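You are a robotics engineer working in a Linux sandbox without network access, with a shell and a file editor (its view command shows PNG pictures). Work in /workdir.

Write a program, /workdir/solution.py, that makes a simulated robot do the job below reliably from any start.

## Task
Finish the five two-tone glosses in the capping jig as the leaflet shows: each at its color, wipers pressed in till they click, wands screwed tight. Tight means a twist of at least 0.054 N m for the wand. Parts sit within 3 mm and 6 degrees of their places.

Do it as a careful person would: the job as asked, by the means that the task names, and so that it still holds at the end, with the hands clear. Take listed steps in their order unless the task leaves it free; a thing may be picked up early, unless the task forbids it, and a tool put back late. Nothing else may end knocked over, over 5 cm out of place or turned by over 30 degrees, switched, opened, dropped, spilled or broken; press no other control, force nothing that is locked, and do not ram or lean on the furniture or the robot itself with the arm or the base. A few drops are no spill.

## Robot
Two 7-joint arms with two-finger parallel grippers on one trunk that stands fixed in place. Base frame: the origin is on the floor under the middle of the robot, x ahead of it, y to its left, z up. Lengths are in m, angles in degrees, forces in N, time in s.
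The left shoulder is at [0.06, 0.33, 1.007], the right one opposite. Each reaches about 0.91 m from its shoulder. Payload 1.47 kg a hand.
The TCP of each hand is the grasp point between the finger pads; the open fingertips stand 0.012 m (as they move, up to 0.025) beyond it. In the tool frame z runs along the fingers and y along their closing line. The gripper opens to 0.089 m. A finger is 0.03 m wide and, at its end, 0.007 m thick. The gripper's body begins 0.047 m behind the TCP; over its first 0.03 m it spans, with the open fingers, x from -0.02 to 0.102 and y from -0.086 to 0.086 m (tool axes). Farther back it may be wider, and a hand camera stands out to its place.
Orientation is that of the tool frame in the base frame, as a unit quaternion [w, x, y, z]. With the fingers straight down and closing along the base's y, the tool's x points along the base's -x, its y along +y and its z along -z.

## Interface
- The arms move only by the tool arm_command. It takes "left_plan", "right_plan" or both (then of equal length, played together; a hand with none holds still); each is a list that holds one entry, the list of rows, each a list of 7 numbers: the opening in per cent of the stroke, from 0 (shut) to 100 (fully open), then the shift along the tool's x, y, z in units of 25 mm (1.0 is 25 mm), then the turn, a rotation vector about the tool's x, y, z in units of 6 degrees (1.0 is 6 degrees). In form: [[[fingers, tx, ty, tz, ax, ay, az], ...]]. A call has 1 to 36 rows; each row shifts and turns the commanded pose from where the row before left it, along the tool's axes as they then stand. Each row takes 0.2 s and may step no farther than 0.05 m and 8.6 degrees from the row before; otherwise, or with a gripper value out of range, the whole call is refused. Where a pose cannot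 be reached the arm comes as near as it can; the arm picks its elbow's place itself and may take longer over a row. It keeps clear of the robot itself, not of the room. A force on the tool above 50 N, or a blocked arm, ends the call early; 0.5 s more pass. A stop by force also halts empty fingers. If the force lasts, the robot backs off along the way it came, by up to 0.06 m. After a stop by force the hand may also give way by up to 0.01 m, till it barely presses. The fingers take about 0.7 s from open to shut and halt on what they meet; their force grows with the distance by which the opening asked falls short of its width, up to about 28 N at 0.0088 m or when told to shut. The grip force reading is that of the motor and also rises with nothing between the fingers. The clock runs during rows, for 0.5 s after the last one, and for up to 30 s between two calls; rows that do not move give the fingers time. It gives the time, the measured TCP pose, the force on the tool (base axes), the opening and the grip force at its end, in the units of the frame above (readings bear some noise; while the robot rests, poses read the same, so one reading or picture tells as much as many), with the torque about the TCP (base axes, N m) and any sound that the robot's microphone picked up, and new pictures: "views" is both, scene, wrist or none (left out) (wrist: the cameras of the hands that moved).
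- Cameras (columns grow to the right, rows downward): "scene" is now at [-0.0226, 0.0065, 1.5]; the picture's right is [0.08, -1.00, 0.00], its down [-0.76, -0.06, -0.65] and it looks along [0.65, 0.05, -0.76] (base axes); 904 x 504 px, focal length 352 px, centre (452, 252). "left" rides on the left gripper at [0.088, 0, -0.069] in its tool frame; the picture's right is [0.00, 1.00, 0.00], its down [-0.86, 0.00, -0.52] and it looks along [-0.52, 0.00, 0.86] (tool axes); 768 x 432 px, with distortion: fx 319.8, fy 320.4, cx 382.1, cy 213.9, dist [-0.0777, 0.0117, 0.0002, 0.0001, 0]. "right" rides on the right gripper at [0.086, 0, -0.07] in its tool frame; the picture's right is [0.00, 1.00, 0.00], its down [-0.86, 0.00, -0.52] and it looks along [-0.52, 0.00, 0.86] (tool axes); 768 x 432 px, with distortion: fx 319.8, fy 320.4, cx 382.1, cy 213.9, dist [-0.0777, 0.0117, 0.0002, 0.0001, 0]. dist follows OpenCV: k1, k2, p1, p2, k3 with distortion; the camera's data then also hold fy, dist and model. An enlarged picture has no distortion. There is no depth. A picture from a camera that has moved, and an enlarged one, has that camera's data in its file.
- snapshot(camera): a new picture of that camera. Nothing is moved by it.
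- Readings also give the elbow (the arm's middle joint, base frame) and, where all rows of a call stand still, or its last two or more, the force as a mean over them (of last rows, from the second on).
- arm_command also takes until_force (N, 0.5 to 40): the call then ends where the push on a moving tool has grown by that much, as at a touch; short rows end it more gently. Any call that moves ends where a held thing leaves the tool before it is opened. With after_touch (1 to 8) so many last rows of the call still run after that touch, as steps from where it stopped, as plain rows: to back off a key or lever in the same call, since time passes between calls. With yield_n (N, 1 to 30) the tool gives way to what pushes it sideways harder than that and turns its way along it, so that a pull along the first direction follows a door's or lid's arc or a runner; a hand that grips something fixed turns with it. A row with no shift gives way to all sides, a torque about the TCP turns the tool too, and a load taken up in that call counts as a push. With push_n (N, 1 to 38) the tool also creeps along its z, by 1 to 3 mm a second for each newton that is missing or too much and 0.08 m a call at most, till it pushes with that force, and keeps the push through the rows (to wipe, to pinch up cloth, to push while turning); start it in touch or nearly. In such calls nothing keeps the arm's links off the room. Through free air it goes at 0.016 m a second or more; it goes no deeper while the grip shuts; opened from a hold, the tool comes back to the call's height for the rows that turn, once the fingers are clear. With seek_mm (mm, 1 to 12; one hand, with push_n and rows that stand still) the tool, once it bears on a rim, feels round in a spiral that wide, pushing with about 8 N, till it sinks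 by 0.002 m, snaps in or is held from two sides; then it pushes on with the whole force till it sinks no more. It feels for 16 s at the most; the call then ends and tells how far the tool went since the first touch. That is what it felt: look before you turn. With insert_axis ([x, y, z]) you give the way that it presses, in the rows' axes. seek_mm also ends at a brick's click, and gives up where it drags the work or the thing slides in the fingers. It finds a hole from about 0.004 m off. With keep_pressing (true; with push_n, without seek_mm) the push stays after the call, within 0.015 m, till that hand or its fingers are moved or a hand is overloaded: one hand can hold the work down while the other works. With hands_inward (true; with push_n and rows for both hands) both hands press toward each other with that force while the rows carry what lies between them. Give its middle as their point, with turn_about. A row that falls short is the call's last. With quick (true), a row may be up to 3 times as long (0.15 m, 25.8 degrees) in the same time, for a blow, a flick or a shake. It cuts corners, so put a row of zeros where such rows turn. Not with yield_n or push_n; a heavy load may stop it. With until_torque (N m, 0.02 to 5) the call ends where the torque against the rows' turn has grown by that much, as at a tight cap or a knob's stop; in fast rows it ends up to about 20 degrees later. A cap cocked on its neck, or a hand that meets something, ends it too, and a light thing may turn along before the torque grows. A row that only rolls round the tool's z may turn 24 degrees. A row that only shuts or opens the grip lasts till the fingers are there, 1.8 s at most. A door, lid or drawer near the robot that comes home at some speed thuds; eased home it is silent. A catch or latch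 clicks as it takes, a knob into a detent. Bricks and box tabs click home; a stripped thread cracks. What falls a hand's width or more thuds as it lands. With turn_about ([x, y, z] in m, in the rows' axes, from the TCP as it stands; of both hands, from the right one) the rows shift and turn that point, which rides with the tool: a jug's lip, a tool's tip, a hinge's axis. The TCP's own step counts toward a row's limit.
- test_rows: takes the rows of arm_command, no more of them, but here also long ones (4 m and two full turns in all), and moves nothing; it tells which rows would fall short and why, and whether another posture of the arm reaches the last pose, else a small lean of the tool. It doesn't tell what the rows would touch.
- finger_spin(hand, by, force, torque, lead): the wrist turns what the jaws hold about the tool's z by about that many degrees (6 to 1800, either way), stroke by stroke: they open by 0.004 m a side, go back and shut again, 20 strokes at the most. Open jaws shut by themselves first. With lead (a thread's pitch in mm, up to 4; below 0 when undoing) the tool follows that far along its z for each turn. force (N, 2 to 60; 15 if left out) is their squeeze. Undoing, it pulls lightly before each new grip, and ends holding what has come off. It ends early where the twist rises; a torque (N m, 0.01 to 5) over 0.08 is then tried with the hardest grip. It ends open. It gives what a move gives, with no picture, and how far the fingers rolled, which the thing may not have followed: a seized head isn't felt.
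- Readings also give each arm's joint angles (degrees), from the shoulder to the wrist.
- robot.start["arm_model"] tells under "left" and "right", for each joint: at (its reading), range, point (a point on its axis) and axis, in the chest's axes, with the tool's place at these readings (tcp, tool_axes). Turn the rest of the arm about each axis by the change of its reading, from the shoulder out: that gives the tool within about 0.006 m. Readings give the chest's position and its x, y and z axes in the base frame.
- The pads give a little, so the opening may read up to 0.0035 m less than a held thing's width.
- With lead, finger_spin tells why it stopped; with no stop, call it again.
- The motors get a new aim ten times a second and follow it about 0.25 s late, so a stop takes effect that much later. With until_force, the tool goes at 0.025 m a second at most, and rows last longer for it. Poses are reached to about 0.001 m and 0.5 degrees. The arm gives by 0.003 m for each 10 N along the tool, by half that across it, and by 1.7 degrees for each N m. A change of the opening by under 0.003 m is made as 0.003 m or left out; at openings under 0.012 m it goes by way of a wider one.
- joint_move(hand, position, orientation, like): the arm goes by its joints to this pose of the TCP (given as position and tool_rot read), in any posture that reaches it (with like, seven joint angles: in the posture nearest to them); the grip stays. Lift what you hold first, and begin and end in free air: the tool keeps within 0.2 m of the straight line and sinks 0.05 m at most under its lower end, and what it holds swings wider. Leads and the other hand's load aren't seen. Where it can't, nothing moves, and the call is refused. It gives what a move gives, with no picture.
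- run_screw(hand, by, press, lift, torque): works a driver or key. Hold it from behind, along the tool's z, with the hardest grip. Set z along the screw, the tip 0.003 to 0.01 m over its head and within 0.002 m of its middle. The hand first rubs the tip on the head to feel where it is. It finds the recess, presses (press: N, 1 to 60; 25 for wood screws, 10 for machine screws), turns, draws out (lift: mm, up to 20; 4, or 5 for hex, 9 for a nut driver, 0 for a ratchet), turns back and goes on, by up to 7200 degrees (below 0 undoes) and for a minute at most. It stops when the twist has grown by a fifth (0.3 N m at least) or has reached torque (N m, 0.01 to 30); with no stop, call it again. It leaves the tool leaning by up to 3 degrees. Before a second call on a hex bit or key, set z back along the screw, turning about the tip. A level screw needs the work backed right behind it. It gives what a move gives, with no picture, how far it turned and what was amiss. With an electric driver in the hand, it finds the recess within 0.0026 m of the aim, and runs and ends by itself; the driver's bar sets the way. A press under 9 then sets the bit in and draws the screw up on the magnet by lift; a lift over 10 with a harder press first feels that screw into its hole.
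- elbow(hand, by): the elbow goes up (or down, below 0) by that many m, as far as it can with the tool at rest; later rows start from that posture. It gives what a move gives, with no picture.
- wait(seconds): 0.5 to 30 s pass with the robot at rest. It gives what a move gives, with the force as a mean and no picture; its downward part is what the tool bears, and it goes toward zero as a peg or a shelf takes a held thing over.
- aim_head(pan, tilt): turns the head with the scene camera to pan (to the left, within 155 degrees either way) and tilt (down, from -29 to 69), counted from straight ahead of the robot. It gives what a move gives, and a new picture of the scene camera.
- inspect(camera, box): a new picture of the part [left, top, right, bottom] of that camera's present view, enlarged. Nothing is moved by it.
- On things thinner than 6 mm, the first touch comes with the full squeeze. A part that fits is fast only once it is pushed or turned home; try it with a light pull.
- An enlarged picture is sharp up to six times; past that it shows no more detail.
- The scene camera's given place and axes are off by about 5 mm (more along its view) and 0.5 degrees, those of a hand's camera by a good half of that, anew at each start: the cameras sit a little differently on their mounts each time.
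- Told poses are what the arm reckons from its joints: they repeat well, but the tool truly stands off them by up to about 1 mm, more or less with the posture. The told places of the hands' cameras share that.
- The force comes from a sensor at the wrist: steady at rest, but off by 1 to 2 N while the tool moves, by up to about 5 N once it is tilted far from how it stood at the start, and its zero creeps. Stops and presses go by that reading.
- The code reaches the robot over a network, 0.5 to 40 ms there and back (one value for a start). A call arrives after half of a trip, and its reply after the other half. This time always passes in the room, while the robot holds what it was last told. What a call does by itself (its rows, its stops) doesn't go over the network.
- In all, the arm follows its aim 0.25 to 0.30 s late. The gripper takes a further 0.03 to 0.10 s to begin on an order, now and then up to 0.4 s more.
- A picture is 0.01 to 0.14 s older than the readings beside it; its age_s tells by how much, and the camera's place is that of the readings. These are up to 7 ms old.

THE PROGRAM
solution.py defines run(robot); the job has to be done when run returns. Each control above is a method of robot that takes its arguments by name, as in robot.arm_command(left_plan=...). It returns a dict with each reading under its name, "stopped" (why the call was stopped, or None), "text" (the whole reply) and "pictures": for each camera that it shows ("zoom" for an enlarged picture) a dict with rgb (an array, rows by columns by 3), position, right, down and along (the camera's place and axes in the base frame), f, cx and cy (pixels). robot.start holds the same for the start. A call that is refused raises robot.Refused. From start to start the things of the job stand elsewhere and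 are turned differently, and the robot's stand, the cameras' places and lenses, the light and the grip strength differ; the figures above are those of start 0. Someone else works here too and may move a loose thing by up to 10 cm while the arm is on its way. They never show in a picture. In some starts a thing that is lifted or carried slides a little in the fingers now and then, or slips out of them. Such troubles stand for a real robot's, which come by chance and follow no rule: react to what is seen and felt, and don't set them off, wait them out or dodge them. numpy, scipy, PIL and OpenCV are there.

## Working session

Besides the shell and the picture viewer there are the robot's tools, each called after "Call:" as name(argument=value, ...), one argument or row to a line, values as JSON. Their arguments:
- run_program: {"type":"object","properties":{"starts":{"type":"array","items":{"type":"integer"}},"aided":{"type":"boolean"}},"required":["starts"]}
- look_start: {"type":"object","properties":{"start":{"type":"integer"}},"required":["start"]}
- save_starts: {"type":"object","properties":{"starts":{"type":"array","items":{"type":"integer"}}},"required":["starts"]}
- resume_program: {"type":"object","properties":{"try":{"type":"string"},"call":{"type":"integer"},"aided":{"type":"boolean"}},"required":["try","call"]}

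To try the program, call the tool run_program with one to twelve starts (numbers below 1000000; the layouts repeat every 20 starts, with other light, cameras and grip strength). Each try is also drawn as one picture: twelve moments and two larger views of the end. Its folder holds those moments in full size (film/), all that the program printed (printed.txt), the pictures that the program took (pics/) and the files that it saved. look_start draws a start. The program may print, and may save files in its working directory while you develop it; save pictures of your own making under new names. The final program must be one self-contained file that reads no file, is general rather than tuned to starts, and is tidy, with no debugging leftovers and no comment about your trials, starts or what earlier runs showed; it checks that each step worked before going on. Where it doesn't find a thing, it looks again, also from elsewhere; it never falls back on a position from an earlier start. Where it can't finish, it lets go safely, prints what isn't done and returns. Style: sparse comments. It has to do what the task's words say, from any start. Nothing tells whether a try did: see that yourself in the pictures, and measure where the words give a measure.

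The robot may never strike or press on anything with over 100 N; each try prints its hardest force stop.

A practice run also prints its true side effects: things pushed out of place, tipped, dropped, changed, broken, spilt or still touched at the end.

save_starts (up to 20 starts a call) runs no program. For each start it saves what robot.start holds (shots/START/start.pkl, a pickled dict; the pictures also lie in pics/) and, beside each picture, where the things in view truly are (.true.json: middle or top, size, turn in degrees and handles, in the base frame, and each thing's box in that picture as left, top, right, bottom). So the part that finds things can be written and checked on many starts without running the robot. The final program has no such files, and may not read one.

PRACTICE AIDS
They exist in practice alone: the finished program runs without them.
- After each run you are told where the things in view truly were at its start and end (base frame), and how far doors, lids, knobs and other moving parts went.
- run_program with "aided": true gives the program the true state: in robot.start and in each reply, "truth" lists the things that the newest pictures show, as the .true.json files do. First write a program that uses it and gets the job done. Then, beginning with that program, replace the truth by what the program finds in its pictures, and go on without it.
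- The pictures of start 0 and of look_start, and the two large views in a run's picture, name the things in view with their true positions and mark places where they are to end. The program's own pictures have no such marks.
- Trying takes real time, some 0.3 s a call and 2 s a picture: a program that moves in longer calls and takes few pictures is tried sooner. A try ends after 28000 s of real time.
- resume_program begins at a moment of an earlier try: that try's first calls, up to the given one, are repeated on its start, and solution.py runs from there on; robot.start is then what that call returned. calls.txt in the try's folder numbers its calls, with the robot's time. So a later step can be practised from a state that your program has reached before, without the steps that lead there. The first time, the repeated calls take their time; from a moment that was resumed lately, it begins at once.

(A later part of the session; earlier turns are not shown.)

```bash
cd /workdir && ls && wc -l src/*.py && cat src/p3_hand.py
```

```text
__pycache__
allviews.pkl
build.sh
dv.py
fake.py
fing6.pkl
fing7.pkl
fingerfit.py
fingerfit2.py
fingerfit3.py
jigfit.py
lg.sh
lib0.py
mkset.py
mont.py
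mounts.pkl
partfit.py
pics
prog.py
runs
shots
show.py
solution.py
src
src_015
start0
t_dims.py
t_fl.py
t_fp.py
t_held.py
t_held2.py
t_held3.py
t_held4.py
t_held5.py
t_jz.py
t_lay.py
t_loc.py
t_m.py
t_reach.py
t_scan.py
t_sh.py
t_wand.py
t_wip.py
t_wip2.py
t_wip3.py
t_wip4.py
tools.py
tw.py
v
wipers.pkl
  100 src/dev.py
  253 src/p1_core.py
  223 src/p2_things.py
  149 src/p3_hand.py
  416 src/p4_job.py
 1141 total


# ---------------------------------------------------------------- the arms

STROKE = 0.089
JIG_TOP = 0.794


def clear_height(hanging=0.0):
    """The TCP's height at which the fingers, or what hangs from them, pass over all parts."""
    return JIG_TOP + WAND.placed + 0.014 + max(hanging, 0.035)


class Hand:
    def __init__(self, robot, name):
        self.robot, self.name = robot, name
        self.side = 1 if name == 'left' else -1
        self.sounds, self.calibrated = '', False
        self.read(robot.start)
        self.aim, self.opening = self.pose, self.gap
        self.lens = robot.start['pictures'][name]
        axes = Rotation.from_matrix(np.column_stack([self.lens[key] for key in ('right', 'down', 'along')]))
        self.told_mount = self.mount = self.pose.inverse() @ Pose(axes.as_matrix(), self.lens['position'])
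        model = robot.start['arm_model'][name]
        joints = np.array(model['point'])
        self.shoulder = joints[1] + robot.start['chest position']
        self.span = np.linalg.norm(joints[3] - joints[1]) + np.linalg.norm(joints[5] - joints[3])
        wrist = self.pose.R.T @ (model['tcp'] - joints[5])
        self.wrist_back, self.wrist_aside = wrist[2], math.hypot(*wrist[:2])

    def read(self, reply):
        w, x, y, z = reply[self.name + '_tool_rot']
        self.pose = Pose(Rotation.from_quat([x, y, z, w]).as_matrix(), reply[self.name + '_position'])
        self.gap = reply[self.name + '_finger_gap']
        self.force = np.array(reply[self.name + '_force'])
        self.torque = np.array(reply[self.name + '_wrist_torque'])
        self.roll = reply[self.name + '_joint angles'][6]
        self.sounds += str(reply.get('heard', ''))

    def reaches(self, pose):
        to_wrist = pose.R.T @ (pose.p - self.shoulder) - UP * self.wrist_back
        return math.hypot(to_wrist[2], math.hypot(*to_wrist[:2]) - self.wrist_aside) < self.span - 0.024

    def heading_to(self, point):
        return bearing(point - self.shoulder)

    def lean_for(self, stations, least=0):
        """The smallest lean that reaches all of these pairs of a point and a heading."""
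        for lean in range(least, 46):
            if all(self.reaches(Pose(facing(heading, lean), point)) for point, heading in stations):
                return lean
        raise Trouble(f'a place is out of reach of the {self.name} arm')

    def row(self, shift=(0, 0, 0), rotation=(0, 0, 0)):
        return [min(100.0, 100 * self.opening / STROKE), *map(float, np.divide(shift, 0.025)),
                *map(float, np.divide(rotation, 6))]

    def send(self, rows, **limits):
        """Runs the rows; tells whether one of the limits ended them."""
        for first in range(0, len(rows), 36):
            reply = self.robot.arm_command(**{self.name + '_plan': [rows[first:first + 36]]}, **limits)
            self.read(reply)
            if reply['stopped']:
                self.aim = self.pose
                if not limits:
                    raise Trouble(f'the {self.name} arm was stopped: {reply["stopped"]}')
                return True
        if np.linalg.norm(self.pose.p - self.aim.p) > 2 * MM or np.abs(rotvec(self.pose.R.T @ self.aim.R)).max() > 1.5:
            self.aim = self.pose
        return False

    def move(self, *poses, step=0.04, rest=1, **limits):
        rows = []
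        for pose in poses:
            start = self.aim
            count = math.ceil(max(np.linalg.norm(pose.p - start.p) / step,
                                  np.linalg.norm(rotvec(start.R.T @ pose.R)) / 8.4, 1))
            for k in range(count):
                following = start.towards(pose, (k + 1) / count)
                change = self.aim.inverse() @ following
                rows.append(self.row(change.p, rotvec(change.R)))
                self.aim = following
        return self.send(rows + [self.row()] * rest, **limits)

    def travel(self, target, height):
        """Up, across at this height of the TCP or higher, and down."""
        over = [pose.raised(max(0.0, height - pose.p[2])) for pose in (self.aim, target)]
        self.move(*over, target, step=0.035, rest=2)
        if np.linalg.norm(self.pose.p - target.p) > 6 * MM:
            raise Trouble(f'the {self.name} arm fell short')

    def home_in(self, target, clearances):
        """Comes down towards the target in stages, each of which takes out most of the error of the last."""
        for clearance in clearances:
            self.aim = self.aim.towards(self.pose, 0.7)
            self.move(target.raised(clearance), step=0.01)
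        self.aim = self.aim.towards(self.pose, 0.5)

    def open_to(self, opening):
        if opening != self.opening:
            self.opening = opening
            self.send([self.row()])

    def look(self, points=None, margin=0.0):
        """A picture, enlarged round these points if there are any."""
        if points is None:
            reply = self.robot.snapshot(camera=self.name)
        else:
            whole = View(self.lens, self.pose @ self.mount)
            uv = whole.project(np.atleast_2d(points))
            half = np.ptp(uv, axis=0) / 2 + margin / whole.pixel_size(np.atleast_2d(points).mean(0))
            half = whole.size * np.clip((half / whole.size).max(), 0.1, 0.5)
            middle = np.clip((uv.min(0) + uv.max(0)) / 2, half, whole.size - half)
            box = [int(round(v)) for v in (*(middle - half), *(middle + half))]
            reply = self.robot.inspect(camera=self.name, box=box)
        return View(next(iter(reply['pictures'].values())), self.pose @ self.mount)

    def calibrate(self):
        """Finds how the camera really sits, from the outline of the fingers."""
        sights = []
        for opening, groups in ((STROKE, ([-1], [1])), (0.05, ([-1, 1],)), (0.02, ([-1, 1],))):
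            self.opening = opening
            self.send([self.row()] * 6)
            for sides in groups:
                shape = finger_outline(self.gap, sides)
                view = self.look(self.pose.apply(shape(None, None)[:, :3]), 9 * MM)
                view.camera = self.told_mount
                sights.append((view, shape))
        pose = search(sights, upright([0, 0, 0]), shifts(*self.told_mount.R.T), (6, 6, 12), (1, 1, 2), 0.6 * MM)
        pose, share = refine(sights, pose, np.vstack([shifts(X, Y, UP), turns(X, Y, UP)]), (9, 9, 9, 0.5, 0.5, 0.5),
                             (12, 8, 5, 3, 3, 2))
        if share > 0.8:
            self.mount, self.calibrated = pose.inverse() @ self.told_mount, True
        return share > 0.8

    def park(self):
        self.travel(Pose(facing(0, 0), [0.36, 0.36 * self.side, 1.08]), clear_height())

    def get_ready(self):
        """Lifts the hand clear and rolls its camera to the outer side."""
        self.move(self.aim.raised(max(0.0, 1.1 - self.aim.p[2])),
                  Pose(self.aim.R, [0.4, self.aim.p[1] / 2 + 0.15 * self.side, 1.1]))
        angle = wrap(self.aim.yaw)
        if abs(angle) > 90:
            angle = math.copysign(angle % 360 if self.roll * self.side > 0 else -angle % 360, self.roll * self.side)
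        count = math.ceil(abs(angle) / 23) or 1
        self.aim = self.aim @ upright([0, 0, 0], angle)
        self.send([self.row(rotation=UP * angle / count)] * count + [self.row()])
        self.park()
```

```bash
cd /workdir && cat src/p4_job.py
```

```text
# ---------------------------------------------------------------- the job

SCREWED_WAND = 72.5 * MM
THREAD_PITCH = 3 * MM
FIRM_TWIST = 0.12
MOST_SETBACKS = 7
STEPS = {'barrel': 'barrel put in', 'wiper': 'wiper put in', 'click': 'wiper pressed home',
         'wand': 'wand put in', 'twist': 'wand screwed tight'}


def heading_for(hand, kind, pose):
    return wrap(pose.yaw, 90) if kind is BARREL else hand.heading_to(pose.p)


def grasp_of(kind, part, heading, lean):
    R = facing(heading, lean)
    return Pose(R, part.p - UP * kind.depth - R @ kind.pinch)


def plan_grasp(hand, kind, part, *others):
    """A grasp with a lean at which the other places are in reach too."""
    height = clear_height(kind.length)
    stations = [(np.array([*pose.p[:2], height]), heading_for(hand, kind, pose)) for pose in (part, *others)]
    return grasp_of(kind, part, stations[0][1], hand.lean_for(stations, kind.least_lean))


def sight(hand, kind, outline, guess, grasp):
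    """Goes over a part and measures it from close by."""
    hand.open_to(kind.opening)
    hand.travel(grasp.raised(kind.depth + 0.032), clear_height())
    view = hand.look([guess.p, guess.p - UP * min(kind.length, 0.071)], 0.028)
    part, share = locate(view, outline, guess, 6, 8 * (kind is BARREL))
    if share < (0.45 if kind is WAND else 0.55):
        raise Trouble(f'a {kind.name} is not where it should be')
    return part, view


def reach_round(hand, kind, grasp):
    hand.move(grasp.raised(kind.depth + 0.03), step=0.02)
    hand.home_in(grasp, [kind.depth + 0.02])
    if hand.move(grasp, step=0.005, until_force=4):
        raise Trouble(f'the fingers did not get round a {kind.name}')


def close_on(hand, kind):
    hand.open_to(0.0)
    if abs(hand.gap - kind.width) > 2 * MM:
        raise Trouble(f'the fingers missed a {kind.name}')


class Load:
    """A part in the hand: where it stood, its pose in the hand, and the pocket that it is meant for."""

    def __init__(self, hand, kind, origin, index):
        self.hand, self.kind, self.origin, self.index = hand, kind, origin, index
        self.held = hand.pose.inverse() @ origin
        self.held.p[1] = 0.0

    @property
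    def top(self):
        return (self.hand.pose @ self.held).p

    @property
    def gone(self):
        return abs(self.hand.gap - self.kind.width) > 3 * MM

    def tool_at(self, place):
        return place @ self.held.inverse()


class Job:
    def __init__(self, robot):
        self.troubles = Trouble, robot.Refused
        self.left, self.right = Hand(robot, 'left'), Hand(robot, 'right')
        self.busy = self.load = None
        self.jig = self.tones = self.tray_end = self.vacated = None
        self.stock = {}
        self.done = {step: set() for step in STEPS}
        self.turned = [0.0] * len(POCKETS)
        self.setbacks = 0

    def open_pockets(self, step):
        return [index for index in range(len(POCKETS)) if index not in self.done[step]]

    def pocket(self, index, over_jig=0.0):
        return self.jig @ upright([0, POCKETS[index] * MM, over_jig])

    def in_jig(self, point):
        x, y, _ = self.jig.inverse().apply(point)
        return abs(x) < 0.035 and abs(y) < 0.133

    def use(self, hand):
        if self.busy not in (None, hand):
            self.busy.park()
        self.busy = hand
        return hand

    # ---- looking round

    def stand_at(self, hand, offset):
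        hand.travel(Pose(facing(self.jig.yaw, 31), self.jig.apply(np.array(offset) * MM)), clear_height())

    def find_jig(self, hand):
        for spot in ([0.55, 0.05], [0.62, 0.05], [0.48, 0.05], [0.55, -0.12], [0.55, 0.2]):
            hand.travel(Pose(facing(0, 31), [*spot, 1.06]), clear_height())
            view = hand.look()
            for guess in scan(view, JIG, JIG_TOP, np.arange(-45, 46, 3), 2 * MM, 3):
                pose, share = fit_jig(view, guess)
                if share > 0.87 - 0.03 * self.setbacks:
                    self.jig = pose
                    return
        raise Trouble('the jig was not found')

    def calibrate(self, hand):
        for offset in ([-90, 0, 56], [-60, 0, 120], [-90, 70, 56], [-90, -70, 56]):
            self.stand_at(hand, offset)
            if hand.calibrate():
                return
        raise Trouble(f'the {hand.name} camera does not show the fingers clearly')

    def read_jig(self, hand):
        """Measures the jig from close by and gives the hues of its labels."""
        for offset in ([-125, 0, 80], [-125, 0, 120], [-150, 20, 100]):
            self.stand_at(hand, offset)
            view = hand.look(self.jig.apply(JIG[:, :3]), 15 * MM)
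            pose, share = fit_jig(view, self.jig)
            labels = [label_hue(view, pose, y) for y in POCKETS]
            if share > 0.8 and all(strength > 0.2 for _, strength in labels):
                self.jig = pose
                return [angle for angle, _ in labels]
        raise Trouble('the labels of the jig could not be read')

    def survey(self, hand, kind):
        """Finds the parts of a kind that are still to be put in; gives them with the views that showed them."""
        found = []
        for x, y in ([0, 0], [-60, -60], [60, 60], [-60, 60], [60, -60]):
            middle = self.jig.apply(kind.tray + np.array([x, y * hand.side, 0]) * MM)
            stand = middle + X * 0.04 + UP * kind.overview
            hand.travel(Pose(facing(0, hand.lean_for([(stand, 0)], 12)), stand), clear_height())
            hand.open_to(STROKE)
            view = hand.look(middle + UP * kind.stored + np.array([[0.09, 0.17, 0], [-0.09, -0.17, 0]]), 0.02)
            for pose in find_parts(view, kind, middle[2] + kind.stored):
                if not self.in_jig(pose.p) and all(apart(pose.p, other.p) > 0.015 for other, _ in found):
                    found.append((pose, view))
            if len(found) >= len(self.open_pockets(kind.name)):
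                break
        if not found:
            raise Trouble(f'no {kind.name} was found')
        self.stock[kind] = sorted((pose for pose, _ in found), key=lambda pose: pose.p[1] * hand.side)
        return found

    def look_round(self):
        for hand in (self.left, self.right):
            hand.get_ready()
        hand = self.use(self.left)
        self.find_jig(hand)
        self.calibrate(hand)
        tones = self.read_jig(hand)
        hues = [barrel_hue(view, pose)[0] for pose, view in self.survey(hand, BARREL)]
        for barrel, index in zip(*linear_sum_assignment(wrap(np.subtract.outer(hues, tones)) ** 2)):
            tones[index] = hues[barrel]
        self.tones, self.tray_end = tones, self.stock[BARREL][-1].p[1]

    def bring_in_right_hand(self):
        hand = self.use(self.right)
        self.calibrate(hand)
        pose, share = fit_jig(hand.look(self.jig.apply(JIG[:, :3]), 15 * MM), self.jig, 4)
        if share > 0.5:
            self.jig = pose

    def sight_placed(self, hand, kind, index):
        guess = self.pocket(index, kind.placed)
        return sight(hand, kind, kind.placed_outline, guess, plan_grasp(hand, kind, guess))[0]

    # ---- picking up and setting down

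    def is_cramped(self, barrel):
        """The hand is widest along its closing line: too wide for the tray's end, where the leaflet stands."""
        offsets = [barrel.inverse().apply(other.p) for other in self.stock[BARREL] if other is not barrel]
        return barrel.p[1] > self.tray_end - 0.015 or any(abs(x) < 0.03 and abs(y) < 0.038 for x, y, _ in offsets)

    def next_part(self, hand, kind):
        if not self.stock.get(kind):
            self.survey(hand, kind)
        free = [part for part in self.stock[kind] if kind is not BARREL or not self.is_cramped(part)]
        part = free[self.setbacks % len(free)] if free else self.stock[kind][0]
        self.stock[kind].remove(part)
        return part if free or self.vacated is None else self.move_aside(hand, part)

    def grip(self, hand, kind, part, grasp, index):
        reach_round(hand, kind, grasp)
        close_on(hand, kind)
        self.load = Load(hand, kind, upright(part.p, grasp.yaw), index)
        hand.move(hand.aim.raised(0.012), step=0.004, rest=0)

    def set_down(self, hand, place):
        kind, target = self.load.kind, self.load.tool_at(place)
        hand.travel(target.raised(kind.sink + 0.012), clear_height(kind.length))
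        hand.move(target.raised(-0.003), step=0.004, until_force=4)
        hand.open_to(kind.opening)
        self.load = None
        hand.move(hand.aim.raised(kind.depth + 0.03), step=0.02)

    def move_aside(self, hand, barrel):
        """Takes a barrel by its front and back and stands it where the one before it stood."""
        barrel, _ = sight(hand, BARREL, barrel_outline, barrel, grasp_of(BARREL, barrel, barrel.yaw - 90, -8))
        self.grip(hand, BARREL, barrel, grasp_of(BARREL, barrel, barrel.yaw - 90, -8), None)
        self.set_down(hand, upright(self.vacated.p, barrel.yaw - 90))
        return upright(self.vacated.p, barrel.yaw)

    def fetch_barrel(self, hand):
        barrel = self.next_part(hand, BARREL)
        barrel, view = sight(hand, BARREL, barrel_outline, barrel, plan_grasp(hand, BARREL, barrel))
        tone = barrel_hue(view, barrel)[0]
        index = min(self.open_pockets('barrel'), key=lambda k: abs(wrap(self.tones[k] - tone)))
        self.grip(hand, BARREL, barrel, plan_grasp(hand, BARREL, barrel, self.pocket(index)), index)

    def fetch(self, hand, kind, index):
        part = self.next_part(hand, kind)
        part, _ = sight(hand, kind, kind.outline, part, plan_grasp(hand, kind, part, self.pocket(index)))
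        self.grip(hand, kind, part, plan_grasp(hand, kind, part, self.pocket(index)), index)

    # ---- putting in

    def aim(self, hand, mouth, heading):
        """Measures the load and the opening that it goes into in one picture; gives the opening's middle."""
        load, kind = self.load, self.load.kind
        if load.gone:
            raise Trouble(f'a {kind.name} slipped out')
        points = [load.top, load.top - UP * kind.length, mouth.p, mouth.p - UP * 0.02]
        view = hand.look(points, 0.035 if kind is BARREL else 0.018)
        load.held = fit_held(view, kind, hand.pose, load.held)
        if kind is BARREL:
            jig, share = fit_jig(view, self.jig, 3)
            found = (jig @ self.jig.inverse() @ mouth).shifted(-0.7 * MM * level(heading))
        else:
            found, share = locate(view, neck_outline if kind is WIPER else flange_outline, mouth, 3)
        return np.array([*found.p[:2], mouth.p[2]]) if share > 0.4 else mouth.p

    def insert(self, hand):
        """Lowers the load into its place by feel and lets go; gives where its top then is."""
        load, kind = self.load, self.load.kind
        mouth = self.pocket(load.index, kind.mouth)
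        heading = heading_for(hand, kind, mouth)
        standoff = level(heading) * (0.0 if kind is BARREL else 0.018)
        waiting = upright(mouth.p - standoff + UP * (kind.length + 0.012), heading)
        hand.travel(load.tool_at(waiting).raised(0.012), clear_height(kind.length))
        for attempt in range(9):
            if hand.move(load.tool_at(waiting), step=0.006, rest=2, until_force=4):
                hand.move(hand.aim.raised(0.008), rest=2)
            spiral = level(heading + 43 + 137 * attempt) * 0.4 * MM * math.sqrt(attempt)
            seat = upright(self.aim(hand, mouth, heading) + UP * (kind.placed - kind.mouth), heading)
            target = load.tool_at(seat.shifted(spiral))
            over = target.raised(kind.sink + 0.012)
            hand.move(hand.aim.raised(max(0.0, over.p[2] - hand.aim.p[2])), over)
            hand.home_in(target.raised(kind.sink), (0.007, 0.003))
            hand.move(target.raised(0.004 if kind is WIPER else -0.002), step=0.003, until_force=4)
            if load.top[2] - seat.p[2] < kind.slack and not load.gone:
                hand.open_to(kind.opening)
                self.load = None
                self.done[kind.name].add(load.index)
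                self.vacated = load.origin
                return seat
            hand.move(over, step=0.01)
        raise Trouble(f'a {kind.name} would not go in')

    def press(self, hand, seat, index):
        """Presses a wiper home with the lower edge of the fingertips."""
        heading = hand.heading_to(seat.p)
        lean = hand.lean_for([(seat.p + UP * 0.06, heading)], 3)
        R = facing(heading, lean)
        touch = Pose(R, seat.p - R @ np.array([-min(lean * 2, 12.5) * MM, 0, fingertip(0.01)]))
        hand.move(hand.aim.raised(0.025), step=0.01, rest=0)
        hand.open_to(0.01)
        hand.move(touch.raised(0.015))
        hand.sounds = ''
        hand.move(touch.raised(-0.004), step=0.003, until_force=3)
        for force in (23, 32):
            hand.move(hand.aim.raised(-0.032), step=0.001, until_force=force)
            if 'snap' in hand.sounds:
                self.done['click'].add(index)
                break
        hand.move(touch.raised(0.02), step=0.01, rest=0)
        if index not in self.done['click']:
            raise Trouble('a wiper did not click')

    # ---- screwing

    @staticmethod
    def wring(hand, cap, unloaded):
        """Turns a snug cap on in small steps; tells whether the twist came up firm."""
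        for step in range(30):
            hand.move(hand.aim.turned(turn(-UP), cap.p))
            twist = hand.torque[2] - unloaded
            if twist >= FIRM_TWIST:
                return True
            if step > 9 and twist < 0.03:
                break
        return False

    def tighten(self, hand, index):
        """Turns a wand in strokes about its own axis, following the thread down."""
        cap = self.sight_placed(hand, WAND, index)
        heading = hand.heading_to(cap.p)
        swing = 70 if hand.lean_for([(cap.p + UP * 0.05, heading)]) == 0 else 45
        lean = hand.lean_for([(cap.p + UP * 0.05, heading + k * swing) for k in (-1, 0, 1)])

        def station(angle, further=0.0):
            sunk = min(THREAD_PITCH * (self.turned[index] + further) / 360, WAND.placed - SCREWED_WAND)
            return grasp_of(WAND, cap.raised(-sunk), heading + swing - angle, lean)

        def sweep(first, last):
            return np.linspace(first, last, math.ceil(abs(last - first) / 8) + 1)[1:]

        reach_round(hand, WAND, station(0))
        angle, snug, firm = 0.0, False, False
        for _ in range(30):
            if angle > 2 * swing - 30:
                hand.move(*map(station, sweep(angle, 0)))
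                angle = 0.0
            unloaded = hand.torque[2]
            close_on(hand, WAND)
            if snug:
                snug, firm = False, self.wring(hand, cap, unloaded)
            else:
                snug = hand.move(*[station(a, a - angle) for a in sweep(angle, 2 * swing)], until_torque=0.05)
            loaded = hand.torque[2]
            hand.open_to(WAND.opening)
            snug = snug or loaded - hand.torque[2] > 0.035
            reached = wrap(heading - hand.pose.yaw) + swing
            self.turned[index] += max(reached - angle, 0.0)
            angle = reached
            if firm or self.turned[index] > 1100:
                break
        hand.move(hand.aim.raised(0.045), step=0.015, rest=0)
        if not firm or self.turned[index] < 300:
            raise Trouble('a wand jammed early' if firm else 'a wand did not come tight')
        self.done['twist'].add(index)

    # ---- the order of work

    def next_step(self):
        if self.tones is None:
            self.look_round()
        elif self.open_pockets('barrel'):
            self.fetch_barrel(self.left)
            self.insert(self.left)
        elif not self.right.calibrated:
            self.bring_in_right_hand()
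        elif self.open_pockets('click'):
            index = self.open_pockets('click')[-1]
            if index in self.done['wiper']:
                seat = self.sight_placed(self.right, WIPER, index)
            else:
                self.fetch(self.right, WIPER, index)
                seat = self.insert(self.right)
            self.press(self.right, seat, index)
        elif self.open_pockets('wand'):
            self.fetch(self.right, WAND, self.open_pockets('wand')[-1])
            self.insert(self.right)
        else:
            index = self.open_pockets('twist')[0]
            self.tighten(self.use(self.left if self.pocket(index).p[1] > 0 else self.right), index)

    def let_go(self, hand):
        """Puts back what the hand carries, or else just loosens it, and lifts it clear."""
        hand.aim = hand.pose
        if self.load and not self.load.gone:
            self.set_down(hand, self.load.origin)
        elif hand.opening < hand.gap - 2 * MM:
            hand.open_to(min(hand.gap + 0.008, STROKE))
        self.load = None
        hand.move(hand.aim.raised(max(0.0, clear_height() - hand.aim.p[2])), step=0.02)

    def recover(self, hand):
        load = self.load
        fell_over_jig = load and load.gone and load.index is not None and self.in_jig(load.top)
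        self.stock.clear()
        self.let_go(hand)
        hand.park()
        if fell_over_jig:
            self.sight_placed(hand, load.kind, load.index)
            self.done[load.kind.name].add(load.index)

    def work(self):
        while self.open_pockets('twist') and self.setbacks < MOST_SETBACKS:
            try:
                if self.setbacks and self.busy:
                    self.recover(self.busy)
                self.next_step()
                self.setbacks = 0
            except self.troubles as trouble:
                self.setbacks += 1
                print('Setback:', trouble)

    def finish(self):
        for _ in range(3 if self.busy else 0):
            try:
                self.let_go(self.busy)
                self.use(None)
                break
            except self.troubles as trouble:
                print('Setback:', trouble)
        for step, words in STEPS.items():
            for index in self.open_pockets(step):
                print(f'Not done at pocket {index + 1} from the right: {words}')


def run(robot):
    job = Job(robot)
    try:
        job.work()
    finally:
        job.finish()
```

```bash
cd /workdir && cat src/p1_core.py src/p2_things.py
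```

```text
"""Caps five lip glosses in their jig: barrels by colour, then wipers, then wands."""
import itertools
import math

import cv2
import numpy as np
from scipy.optimize import linear_sum_assignment
from scipy.spatial.transform import Rotation

MM = 0.001
X, Y, UP = np.eye(3)


class Trouble(Exception):
    pass


# ---------------------------------------------------------------- geometry

def turn(rotvec_deg):
    return Rotation.from_rotvec(np.radians(rotvec_deg)).as_matrix()


def rotvec(R):
    return np.degrees(Rotation.from_matrix(R).as_rotvec())


def unit(v):
    return v / np.maximum(np.linalg.norm(v, axis=-1, keepdims=True), 1e-12)


def wrap(angle, period=360.0):
    return (angle + period / 2) % period - period / 2


def bearing(v):
    return math.degrees(math.atan2(v[1], v[0]))


def apart(a, b):
    return math.hypot(a[0] - b[0], a[1] - b[1])


def level(angle):
    return np.array([math.cos(math.radians(angle)), math.sin(math.radians(angle)), 0.0])


def angle_between(a, b):
    return math.degrees(math.acos(np.clip(unit(a) @ unit(b), -1, 1)))


class Pose:
    def __init__(self, R, p):
        self.R, self.p = np.array(R, float), np.array(p, float)

    def __matmul__(self, other):
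        return Pose(self.R @ other.R, self.p + self.R @ other.p)

    def inverse(self):
        return Pose(self.R.T, -self.R.T @ self.p)

    def apply(self, points):
        return points @ self.R.T + self.p

    def shifted(self, shift):
        return Pose(self.R, self.p + shift)

    def turned(self, R, about):
        return Pose(R @ self.R, about + R @ (self.p - about))

    def raised(self, height):
        return self.shifted(UP * height)

    def towards(self, other, share):
        return Pose(self.R @ turn(rotvec(self.R.T @ other.R) * share), self.p + (other.p - self.p) * share)

    @property
    def yaw(self):
        return bearing(self.R[:, 0])


def upright(p, yaw=0.0):
    return Pose(turn(UP * yaw), p)


def facing(heading, lean):
    """Tool axes: fingers down, leaning towards the heading, camera on that side."""
    return turn(UP * heading) @ turn([0, -lean, 0]) @ np.diag([1.0, -1.0, -1.0])


def fingertip(gap):
    """How far the fingertips stand beyond the TCP; the linkage swings on an arc."""
    return math.sqrt(0.055 ** 2 - (gap / 2 - 0.009) ** 2) - 0.0298


# ---------------------------------------------------------------- pictures

def sample(image, uv):
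    flat = uv.reshape(-1, 2).astype(np.float32)
    padded = np.zeros((-(-len(flat) // 1024) * 1024, 2), np.float32)
    padded[:len(flat)] = flat
    out = cv2.remap(image, padded.reshape(-1, 1024, 2), None, cv2.INTER_LINEAR)
    return out.reshape((-1,) + image.shape[2:])[:len(flat)].reshape(uv.shape[:-1] + image.shape[2:])


class View:
    """A picture with the pose of its camera (columns of R: right, down, along)."""

    def __init__(self, picture, camera):
        self.rgb = picture['rgb']
        self.camera = camera
        self.focal = np.array([picture['f'], picture.get('fy', picture['f'])], float)
        self.centre = np.array([picture['cx'], picture['cy']], float) - 0.5
        self.radial = picture['dist'][:2] if 'dist' in picture else (0.0, 0.0)
        self.size = np.array(self.rgb.shape[1::-1])
        self.slope_cache = {}

    def project(self, points):
        q = (points - self.camera.p) @ self.camera.R
        n = np.clip(q[..., :2] / np.maximum(q[..., 2:], 1e-4), -3, 3)
        r2 = (n * n).sum(-1, keepdims=True)
        return n * (1 + self.radial[0] * r2 + self.radial[1] * r2 * r2) * self.focal + self.centre

    def inside(self, uv, margin=3):
        return ((uv >= margin) & (uv < self.size - margin)).all(-1)

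    def pixel_size(self, point):
        return (point - self.camera.p) @ self.camera.R[:, 2] / self.focal[0]

    def colours(self, points):
        return sample(self.rgb, self.project(points)).astype(float)

    def normals(self, points, tangents):
        uv = self.project(points)
        along = unit(self.project(points + 1e-4 * tangents) - uv)
        return uv, np.stack([along[..., 1], -along[..., 0]], -1)

    def slopes(self, blur):
        blur = 2 ** (round(2 * math.log2(max(blur, 1.0))) / 2)
        if blur not in self.slope_cache:
            logs = np.log(self.rgb.astype(np.float32) + 25)
            soft = cv2.GaussianBlur(np.dstack([logs, np.ptp(logs, axis=2)]), (0, 0), blur)
            self.slope_cache[blur] = [cv2.Sobel(soft, cv2.CV_32F, 1 - k, k) * (blur / 3.2) for k in (0, 1)]
        return self.slope_cache[blur]

    def contrast(self, uv, normals, sign, blur):
        """Step in log colour across an outline. A sign asks for a rise in brightness (1) or saturation (2)
        along the normal, or for a fall if it is negative."""
        gx, gy = (sample(g, uv) for g in self.slopes(blur))
        nx, ny = normals[..., :1], normals[..., 1:]
        across, along = gx * nx + gy * ny, gx * ny - gy * nx
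        rise = np.where(np.abs(sign) == 2, across[..., 3], across[..., :3].mean(-1)) * np.sign(sign)
        step = np.where(sign == 0, np.sqrt((across[..., :3] ** 2).mean(-1)), rise)
        return np.maximum(step - np.sqrt((along[..., :3] ** 2).mean(-1)), 0)

    def snap(self, uv, normals, sign, reach):
        """Offset along each normal to the likeliest edge, and that edge's contrast."""
        steps = np.arange(-reach, reach + 0.01, 0.5)
        tangents = np.stack([-normals[:, 1], normals[:, 0]], -1)
        line = uv[:, None] + steps[None, :, None] * normals[:, None]
        profile = sum(self.contrast(line + k * tangents[:, None], normals[:, None], sign[:, None], 1.0)
                      for k in (-2.0, 0.0, 2.0)) / 3
        mid = profile[:, 1:-1]
        peaks = np.where((mid >= profile[:, :-2]) & (mid >= profile[:, 2:]), mid, 0)
        best = (np.sqrt(peaks) * np.exp(-(steps[1:-1] / reach) ** 2)).argmax(1)
        rows = np.arange(len(uv))
        a, b, c = (profile[rows, best + k] for k in range(3))
        offset = steps[best + 1] + 0.25 * np.clip((c - a) / np.maximum(2 * b - a - c, 1e-6), -2, 2)
        return offset, peaks[rows, best] * self.inside(uv, reach + 3)


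# ---------------------------------------------------------------- outline fitting
# An outline is an array of rows (point, tangent, sign) in the frame of its thing.
# A freedom is (shift in m, turn in degrees) per unit, both in the frame of the pictures.

def segment(a, b, count, sign=0):
    a, b = np.array(a, float) * MM, np.array(b, float) * MM
    points = a + (b - a) * ((np.arange(count) + 0.5) / count)[:, None]
    return np.column_stack([points, np.tile(unit(b - a), (count, 1)), np.full(count, sign)])


def arc(radius, z, count, middle=0.0, span=360.0, sign=0):
    t = np.radians(middle + span * ((np.arange(count) + 0.5) / count - 0.5))
    zero = np.zeros(count)
    return np.column_stack([radius * MM * np.cos(t), radius * MM * np.sin(t), zero + z * MM,
                            -np.sin(t), np.cos(t), zero, zero + sign])


def shifts(*axes):
    return np.array([[*(np.array(a) * MM), 0, 0, 0] for a in axes], float)


def turns(*axes):
    return np.array([[0, 0, 0, *a] for a in axes], float)


def varied(pose, freedoms, amounts):
    twist = np.atleast_2d(amounts) @ freedoms
    return turn(twist[:, 3:]) @ pose.R, pose.p + twist[:, :3]


def placed(outline, R, p):
    flipped = R.transpose(0, 2, 1)
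    return outline[:, :3] @ flipped + p[:, None], outline[:, 3:6] @ flipped


def search(sights, pose, freedoms, spans, steps, blur):
    """Best pose on a grid round the given one. Sights are pairs of a view and an outline maker."""
    grid = np.array(list(itertools.product(
        *(np.arange(-round(s / d), round(s / d) + 1) * d for s, d in zip(spans, steps)))))
    score = np.zeros(len(grid))
    for view, shape in sights:
        outline = shape(pose, view.camera.p)
        outline = outline[::max(1, len(outline) // 90)]
        for first in range(0, len(grid), 2000):
            uv, normals = view.normals(*placed(outline, *varied(pose, freedoms, grid[first:first + 2000])))
            step = view.contrast(uv, normals, outline[:, 6], blur / view.pixel_size(pose.p))
            score[first:first + 2000] += (step / (step + 0.1)).mean(1)
    R, p = varied(pose, freedoms, grid[score.argmax()])
    return Pose(R[0], p[0])


def refine(sights, pose, freedoms, sigmas, reaches=(8, 5, 3, 3, 2), prior=None):
    """Pulls the outline onto the edges. Gives the pose and the share of the outline that lies on one."""
    prior = prior or pose
    count = len(freedoms)
    probes = np.vstack([np.zeros(count), 0.05 * np.eye(count)])
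    stiffness = np.diag(1 / np.square(sigmas))
    share = 0.0
    for reach in reaches:
        rows, offsets, steps = [], [], []
        for view, shape in sights:
            outline = shape(pose, view.camera.p)
            uv, normals = view.normals(*placed(outline, *varied(pose, freedoms, probes)))
            seen = view.inside(uv[0], reach + 3)
            if seen.sum() < 12:
                return pose, 0.0
            offset, step = view.snap(uv[0, seen], normals[0, seen], outline[seen, 6], reach)
            rows.append((((uv[1:] - uv[0]) * normals[0]).sum(-1) / 0.05).T[seen])
            offsets.append(offset)
            steps.append(step)
        J, offset, step = np.vstack(rows), np.concatenate(offsets), np.concatenate(steps)
        away = np.r_[pose.p - prior.p, rotvec(pose.R @ prior.R.T)]
        away = np.linalg.lstsq(freedoms.T, away, rcond=None)[0]
        trust = step ** 2 / (step ** 2 + 0.04 ** 2)
        amounts = np.zeros(count)
        for scale in np.geomspace(reach / 2, 0.6, 5):
            w = trust / (1 + ((offset - J @ amounts) / scale) ** 2) ** 1.5
            amounts = np.linalg.solve((J.T * w) @ J + stiffness, (J.T * w) @ offset - stiffness @ away)
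        share = float(np.mean((step > 0.025) & (np.abs(offset - J @ amounts) < 1.2)))
        R, p = varied(pose, freedoms, amounts)
        pose = Pose(R[0], p[0])
    return pose, share


def scan(view, outline, height, yaws, cell, count):
    """The likeliest places of a flat outline that lies level at this height."""
    frame = (np.array([[0, 0], [0, 1], [1, 0], [1, 1]]) * view.size - view.centre) / view.focal
    rays = np.column_stack([frame, np.ones(4)]) @ view.camera.R.T
    corners = view.camera.p + rays * ((height - view.camera.p[2]) / np.minimum(rays[:, 2:], -0.3))
    xs, ys = (np.arange(corners[:, k].min(), corners[:, k].max(), cell) for k in (0, 1))
    plane = np.stack(np.meshgrid(xs, ys, [height], indexing='ij'), -1)[:, :, 0]
    seen = view.inside(view.project(plane))
    blur = cell / view.pixel_size(corners.mean(0))
    pad = int(np.linalg.norm(outline[:, :2], axis=1).max() / cell) + 2
    responses = {}

    def response(angle, sign):
        key = round(angle / 15) % (24 if sign else 12), sign
        if key not in responses:
            step = view.contrast(*view.normals(plane, level(15 * key[0])), sign, blur)
            responses[key] = np.pad(seen * step / (step + 0.1), pad).astype(np.float32)
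        return responses[key]

    angles = np.round(np.degrees(np.arctan2(outline[:, 4], outline[:, 3])))
    scores = np.zeros((len(yaws),) + seen.shape, np.float32)
    for score, yaw in zip(scores, yaws):
        spots = np.round(outline[:, :3] @ turn(UP * yaw).T / cell).astype(int) + pad
        for (i, j, _), angle, sign in zip(spots, angles + yaw, outline[:, 6]):
            score += response(angle, sign)[i:i + len(xs), j:j + len(ys)]
    best = scores.max(0)
    peaks = np.argwhere((best == cv2.dilate(best, np.ones((15, 15)))) & (best > 0))
    peaks = peaks[np.argsort(-best[tuple(peaks.T)])[:count]]
    return [upright(plane[i, j], yaws[scores[:, i, j].argmax()]) for i, j in peaks]


def locate(view, outline, guess, span, yaw_span=0):
    """Fits a thing that stands upright at a known height."""
    sights = [(view, outline)]
    freedoms = np.vstack([shifts(X, Y), turns(UP)])
    step = max(0.5, span / 8)
    pose = search(sights, guess, freedoms, (span, span, yaw_span), (step, step, 4), 0.7 * step * MM)
    return refine(sights, pose, freedoms, (3, 3, 3 if yaw_span else 0.01), (5, 3, 3, 2))


def hue(colours):
    """Angle and strength of the median colour."""
    r, g, b = np.median(np.log(colours.reshape(-1, 3) + 8), axis=0)
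    chroma = np.array([r - (g + b) / 2, (g - b) * math.sqrt(0.75)])
    return bearing(chroma), float(np.linalg.norm(chroma))


def patch(middle, across, down):
    steps = np.linspace(-1, 1, 9)
    return (middle + steps[:, None, None] * across + steps[None, :, None] * down).reshape(-1, 3) * MM


# ---------------------------------------------------------------- the things
# Sizes are in mm. The frame of a thing lies in the middle of its top.

def rectangle(y, half_x, half_y, counts):
    c = [[-half_x, y - half_y, 0], [half_x, y - half_y, 0], [half_x, y + half_y, 0], [-half_x, y + half_y, 0]]
    return np.vstack([segment(c[k], c[(k + 1) % 4], counts[k % 2]) for k in range(4)])


def sight_radius(outline, eye, z):
    """How far from the axis the lines of sight to an outline pass this level."""
    points = outline[:, :3] / MM
    crossing = points + (eye - points) * ((z - points[:, 2:]) / (eye[2] - points[:, 2:]))
    return np.hypot(crossing[:, 0], crossing[:, 1])


def unhidden(outline, eye, radius, z):
    """Leaves out what a level disc hides."""
    return outline[(outline[:, 2] / MM >= z) | (sight_radius(outline, eye, z) > radius + 0.3)]


def seen_from(pose, eye):
    return pose.inverse().apply(eye) / MM


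POCKETS = (-100, -50, 0, 50, 100)
JIG = np.vstack([rectangle(0, 31.75, 129.9, (8, 30))] + [rectangle(y, 12.78, 12.78, (6, 6)) for y in POCKETS])
NECK = np.vstack([arc(8.4, 0, 30), arc(6.9, 0, 30, sign=-1)])
FLANGE = np.vstack([arc(8.63, 0, 40), arc(5.8, 0, 32)])
CAP = np.vstack([arc(10.8, 0, 36), arc(11.95, -1.3, 36)])


def finger_outline(gap, sides):
    lines = [segment([16.8, 6.88, -3], [16.8, 6.88, -12], 10), segment([15.8, 3.3, -1.6], [15.8, 5.8, -1.6], 6),
             segment([-10, 0, -1.5], [12, 0, -1.5], 16), segment([-13.8, 0, -5], [-13.8, 0, -27], 16)]
    if gap < 0.06:
        lines += [segment([8.43, 14, -17], [8.43, 14, -33], 12), segment([8.43, 9.5, -11.5], [8.43, 11.5, -11.5], 5)]
    finger = np.vstack(lines) + [0, gap / 2, fingertip(gap), 0, 0, 0, 0]
    outline = np.vstack([finger * [1, side, 1, 1, side, 1, 1] for side in sides])
    return lambda pose, eye: outline


def jig_outline(pose, eye):
    return JIG


def barrel_outline(pose, eye, in_pocket=False):
    eye = seen_from(pose, eye)
    shown = [eye @ level(90 * k) > 13 for k in range(4)]
    bands = [(-15, 16, -2)] + ([] if in_pocket else [(-63.05, 16, 2), (-70.4, 8, 0)])
    lines = [arc(8.5, -12, 12, bearing(eye), 140)] if math.hypot(*eye[:2]) > 30 else []
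    for k in range(4):
        out, across = level(90 * k), level(90 * k + 90)
        for z, count, sign in [(-11.2, 8, 0)] + bands * int(shown[k]):
            lines.append(segment(12 * out - 10 * across + UP * z, 12 * out + 10 * across + UP * z, count, sign))
        if shown[k] != shown[(k + 1) % 4]:
            corner = 11.83 * (out + across)
            lines.append(segment(corner - UP * 17, corner - UP * (45 if in_pocket else 63), 12))
    return np.vstack([NECK, unhidden(unhidden(np.vstack(lines), eye, 8.5, 0), eye, 8.5, -6)])


def neck_outline(pose, eye):
    return barrel_outline(pose, eye, in_pocket=True)


def flange_outline(pose, eye):
    return FLANGE


def held_wiper_outline(pose, eye):
    eye = seen_from(pose, eye)
    near = bearing(eye)
    bore = arc(3.3, -15.8, 30)
    return np.vstack([arc(8.63, 0, 14, near, 110), arc(8.63, 0, 14, near + 180, 110), arc(5.8, 0, 28),
                      unhidden(arc(8.63, -2, 12, near, 100), eye, 8.63, 0),
                      unhidden(arc(6.07, -13.4, 20, near, 150), eye, 8.7, -2), bore[sight_radius(bore, eye, 0) < 5.5]])


def wand_outline(pose, eye):
    eye = seen_from(pose, eye)
    half = math.degrees(math.acos(min(1.0, 11.95 / math.hypot(*eye[:2]))))
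    flanks = [11.95 * level(bearing(eye) + side * half) for side in (-1, 1)]
    below = [arc(11.95, -36.2, 20, bearing(eye), 2 * half)] + [segment(f - UP * 4, f - UP * 34, 10) for f in flanks]
    return np.vstack([CAP, *below]) if half > 30 else CAP


def label_hue(view, jig, y):
    return hue(view.colours(jig.apply(patch(np.array([-32, y, -17]), 8 * Y, 3 * UP))))


def barrel_hue(view, pose):
    face = level(90 * round(bearing(seen_from(pose, view.camera.p)) / 90))
    return hue(view.colours(pose.apply(patch(12 * face - 26 * UP, 8 * np.cross(UP, face), 8 * UP))))


def is_barrel(view, pose):
    eye = seen_from(pose, view.camera.p)
    return np.abs(eye[:2]).max() > 12 + 0.12 * eye[2] and barrel_hue(view, pose)[1] > 0.2


def is_wiper(view, pose):
    bore, flange, around = (np.median(view.colours(pose.apply(arc(r, 0, 24)[:, :3]))) for r in (3.5, 7.2, 11))
    return flange > max(1.15 * bore, around)


def is_wand(view, pose):
    top, flank = arc(6, 0, 24), arc(11.95, -12, 24, bearing(seen_from(pose, view.camera.p)), 90)
    tones = [hue(view.colours(pose.apply(ring[:, :3]))) for ring in (top, flank)]
    return any(abs(wrap(angle - 45)) < 30 and strength > 0.15 for angle, strength in tones)


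class Kind:
    """A kind of part, with its outlines when it stands ready, when it is held and when it is in the jig.

    Over the jig's top: `stored` is its top on the tray, `mouth` the opening that it goes into, `placed` its top there.
    It goes `sink` deep into that opening and may be let go `slack` short of that. Its point `depth` under the top is
    held at the tool's point `pinch`. `tray` is where the search for it starts, from the jig, at the height `overview`.
    """

    def __init__(self, name, top, outlines, looks_right, least_lean=0, **sizes):
        self.name, self.top, self.looks_right, self.least_lean = name, top, looks_right, least_lean
        self.outline, self.held_outline, self.placed_outline = outlines
        self.__dict__.update({key: np.multiply(value, MM) for key, value in sizes.items()})
        self.sink = self.mouth + self.length - self.placed


BARREL = Kind('barrel', NECK, (barrel_outline, barrel_outline, neck_outline), is_barrel,
              length=71, width=24, stored=41, mouth=0, placed=47, slack=4,
              opening=31, depth=22, pinch=(0, 0, 10), tray=(-50, 280, 0), overview=266)
WIPER = Kind('wiper', FLANGE, (flange_outline, held_wiper_outline, flange_outline), is_wiper, least_lean=20,
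             length=16, width=17.2, stored=-14, mouth=47, placed=50, slack=9,
             opening=27, depth=1, pinch=(-4, 0, 19), tray=(-100, -300, 0), overview=166)
WAND = Kind('wand', CAP, (wand_outline, wand_outline, wand_outline), is_wand,
            length=83, width=24, stored=56, mouth=49, placed=77, slack=3,
            opening=32, depth=14, pinch=(0, 0, 10), tray=(-20, -300, 0), overview=236)


def find_parts(view, kind, height):
    found = []
    for guess in scan(view, kind.top, height, [0], MM, 14):
        pose, share = locate(view, kind.outline, guess, 1.5, 44 * (kind is BARREL))
        if share > 0.58 and kind.looks_right(view, pose):
            found.append(pose)
    return found


def fit_jig(view, guess, span=8):
    sights = [(view, jig_outline)]
    freedoms = np.vstack([shifts(X, Y, UP), turns(UP)])
    pose = search(sights, guess, freedoms, (span, span, 1.5 * span, span // 4), (span / 4, span / 4, span / 3, 1),
                  span / 6 * MM)
    return refine(sights, pose, freedoms, (9, 9, 9, 3), (5, 3, 3, 2))


def fit_held(view, kind, tool, held):
    """The pose of a part in the hand, where it may have slid or swung. A wiper may also be cocked sideways."""
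    sights = [(view, kind.held_outline)]
    tilts = turns(tool.R[:, 1], np.cross(tool.R[:, 1], UP))
    freedoms = np.vstack([shifts(*tool.R.T), tilts])
    expected = tool @ held
    rolls, sigmas = ((0, -5, 5), (3, 0.3, 3, 2, 2)) if kind is WIPER else ((0,), (3, 0.1, 3, 2, 0.01))
    angles = list(itertools.product(range(-12, 13, 2), rolls))
    pose, share = refine(sights, expected, freedoms, sigmas)
    fits = [(pose, share + 0.02)]
    pose = search(sights, expected.raised(-6 * MM), freedoms, (6, 0, 10, 10, 0), (0.75, 1, 1, 2, 1), 0.4 * MM)
    for _ in range(2):
        swung = map(Pose, *varied(Pose(expected.R, pose.p), tilts, angles))
        fits += [refine(sights, guess, freedoms, sigmas) for guess in swung]
        pose, _ = max(fits, key=lambda fit: fit[1] - 0.004 * angle_between(fit[0].R[:, 2], expected.R[:, 2]))
    return tool.inverse() @ pose
```

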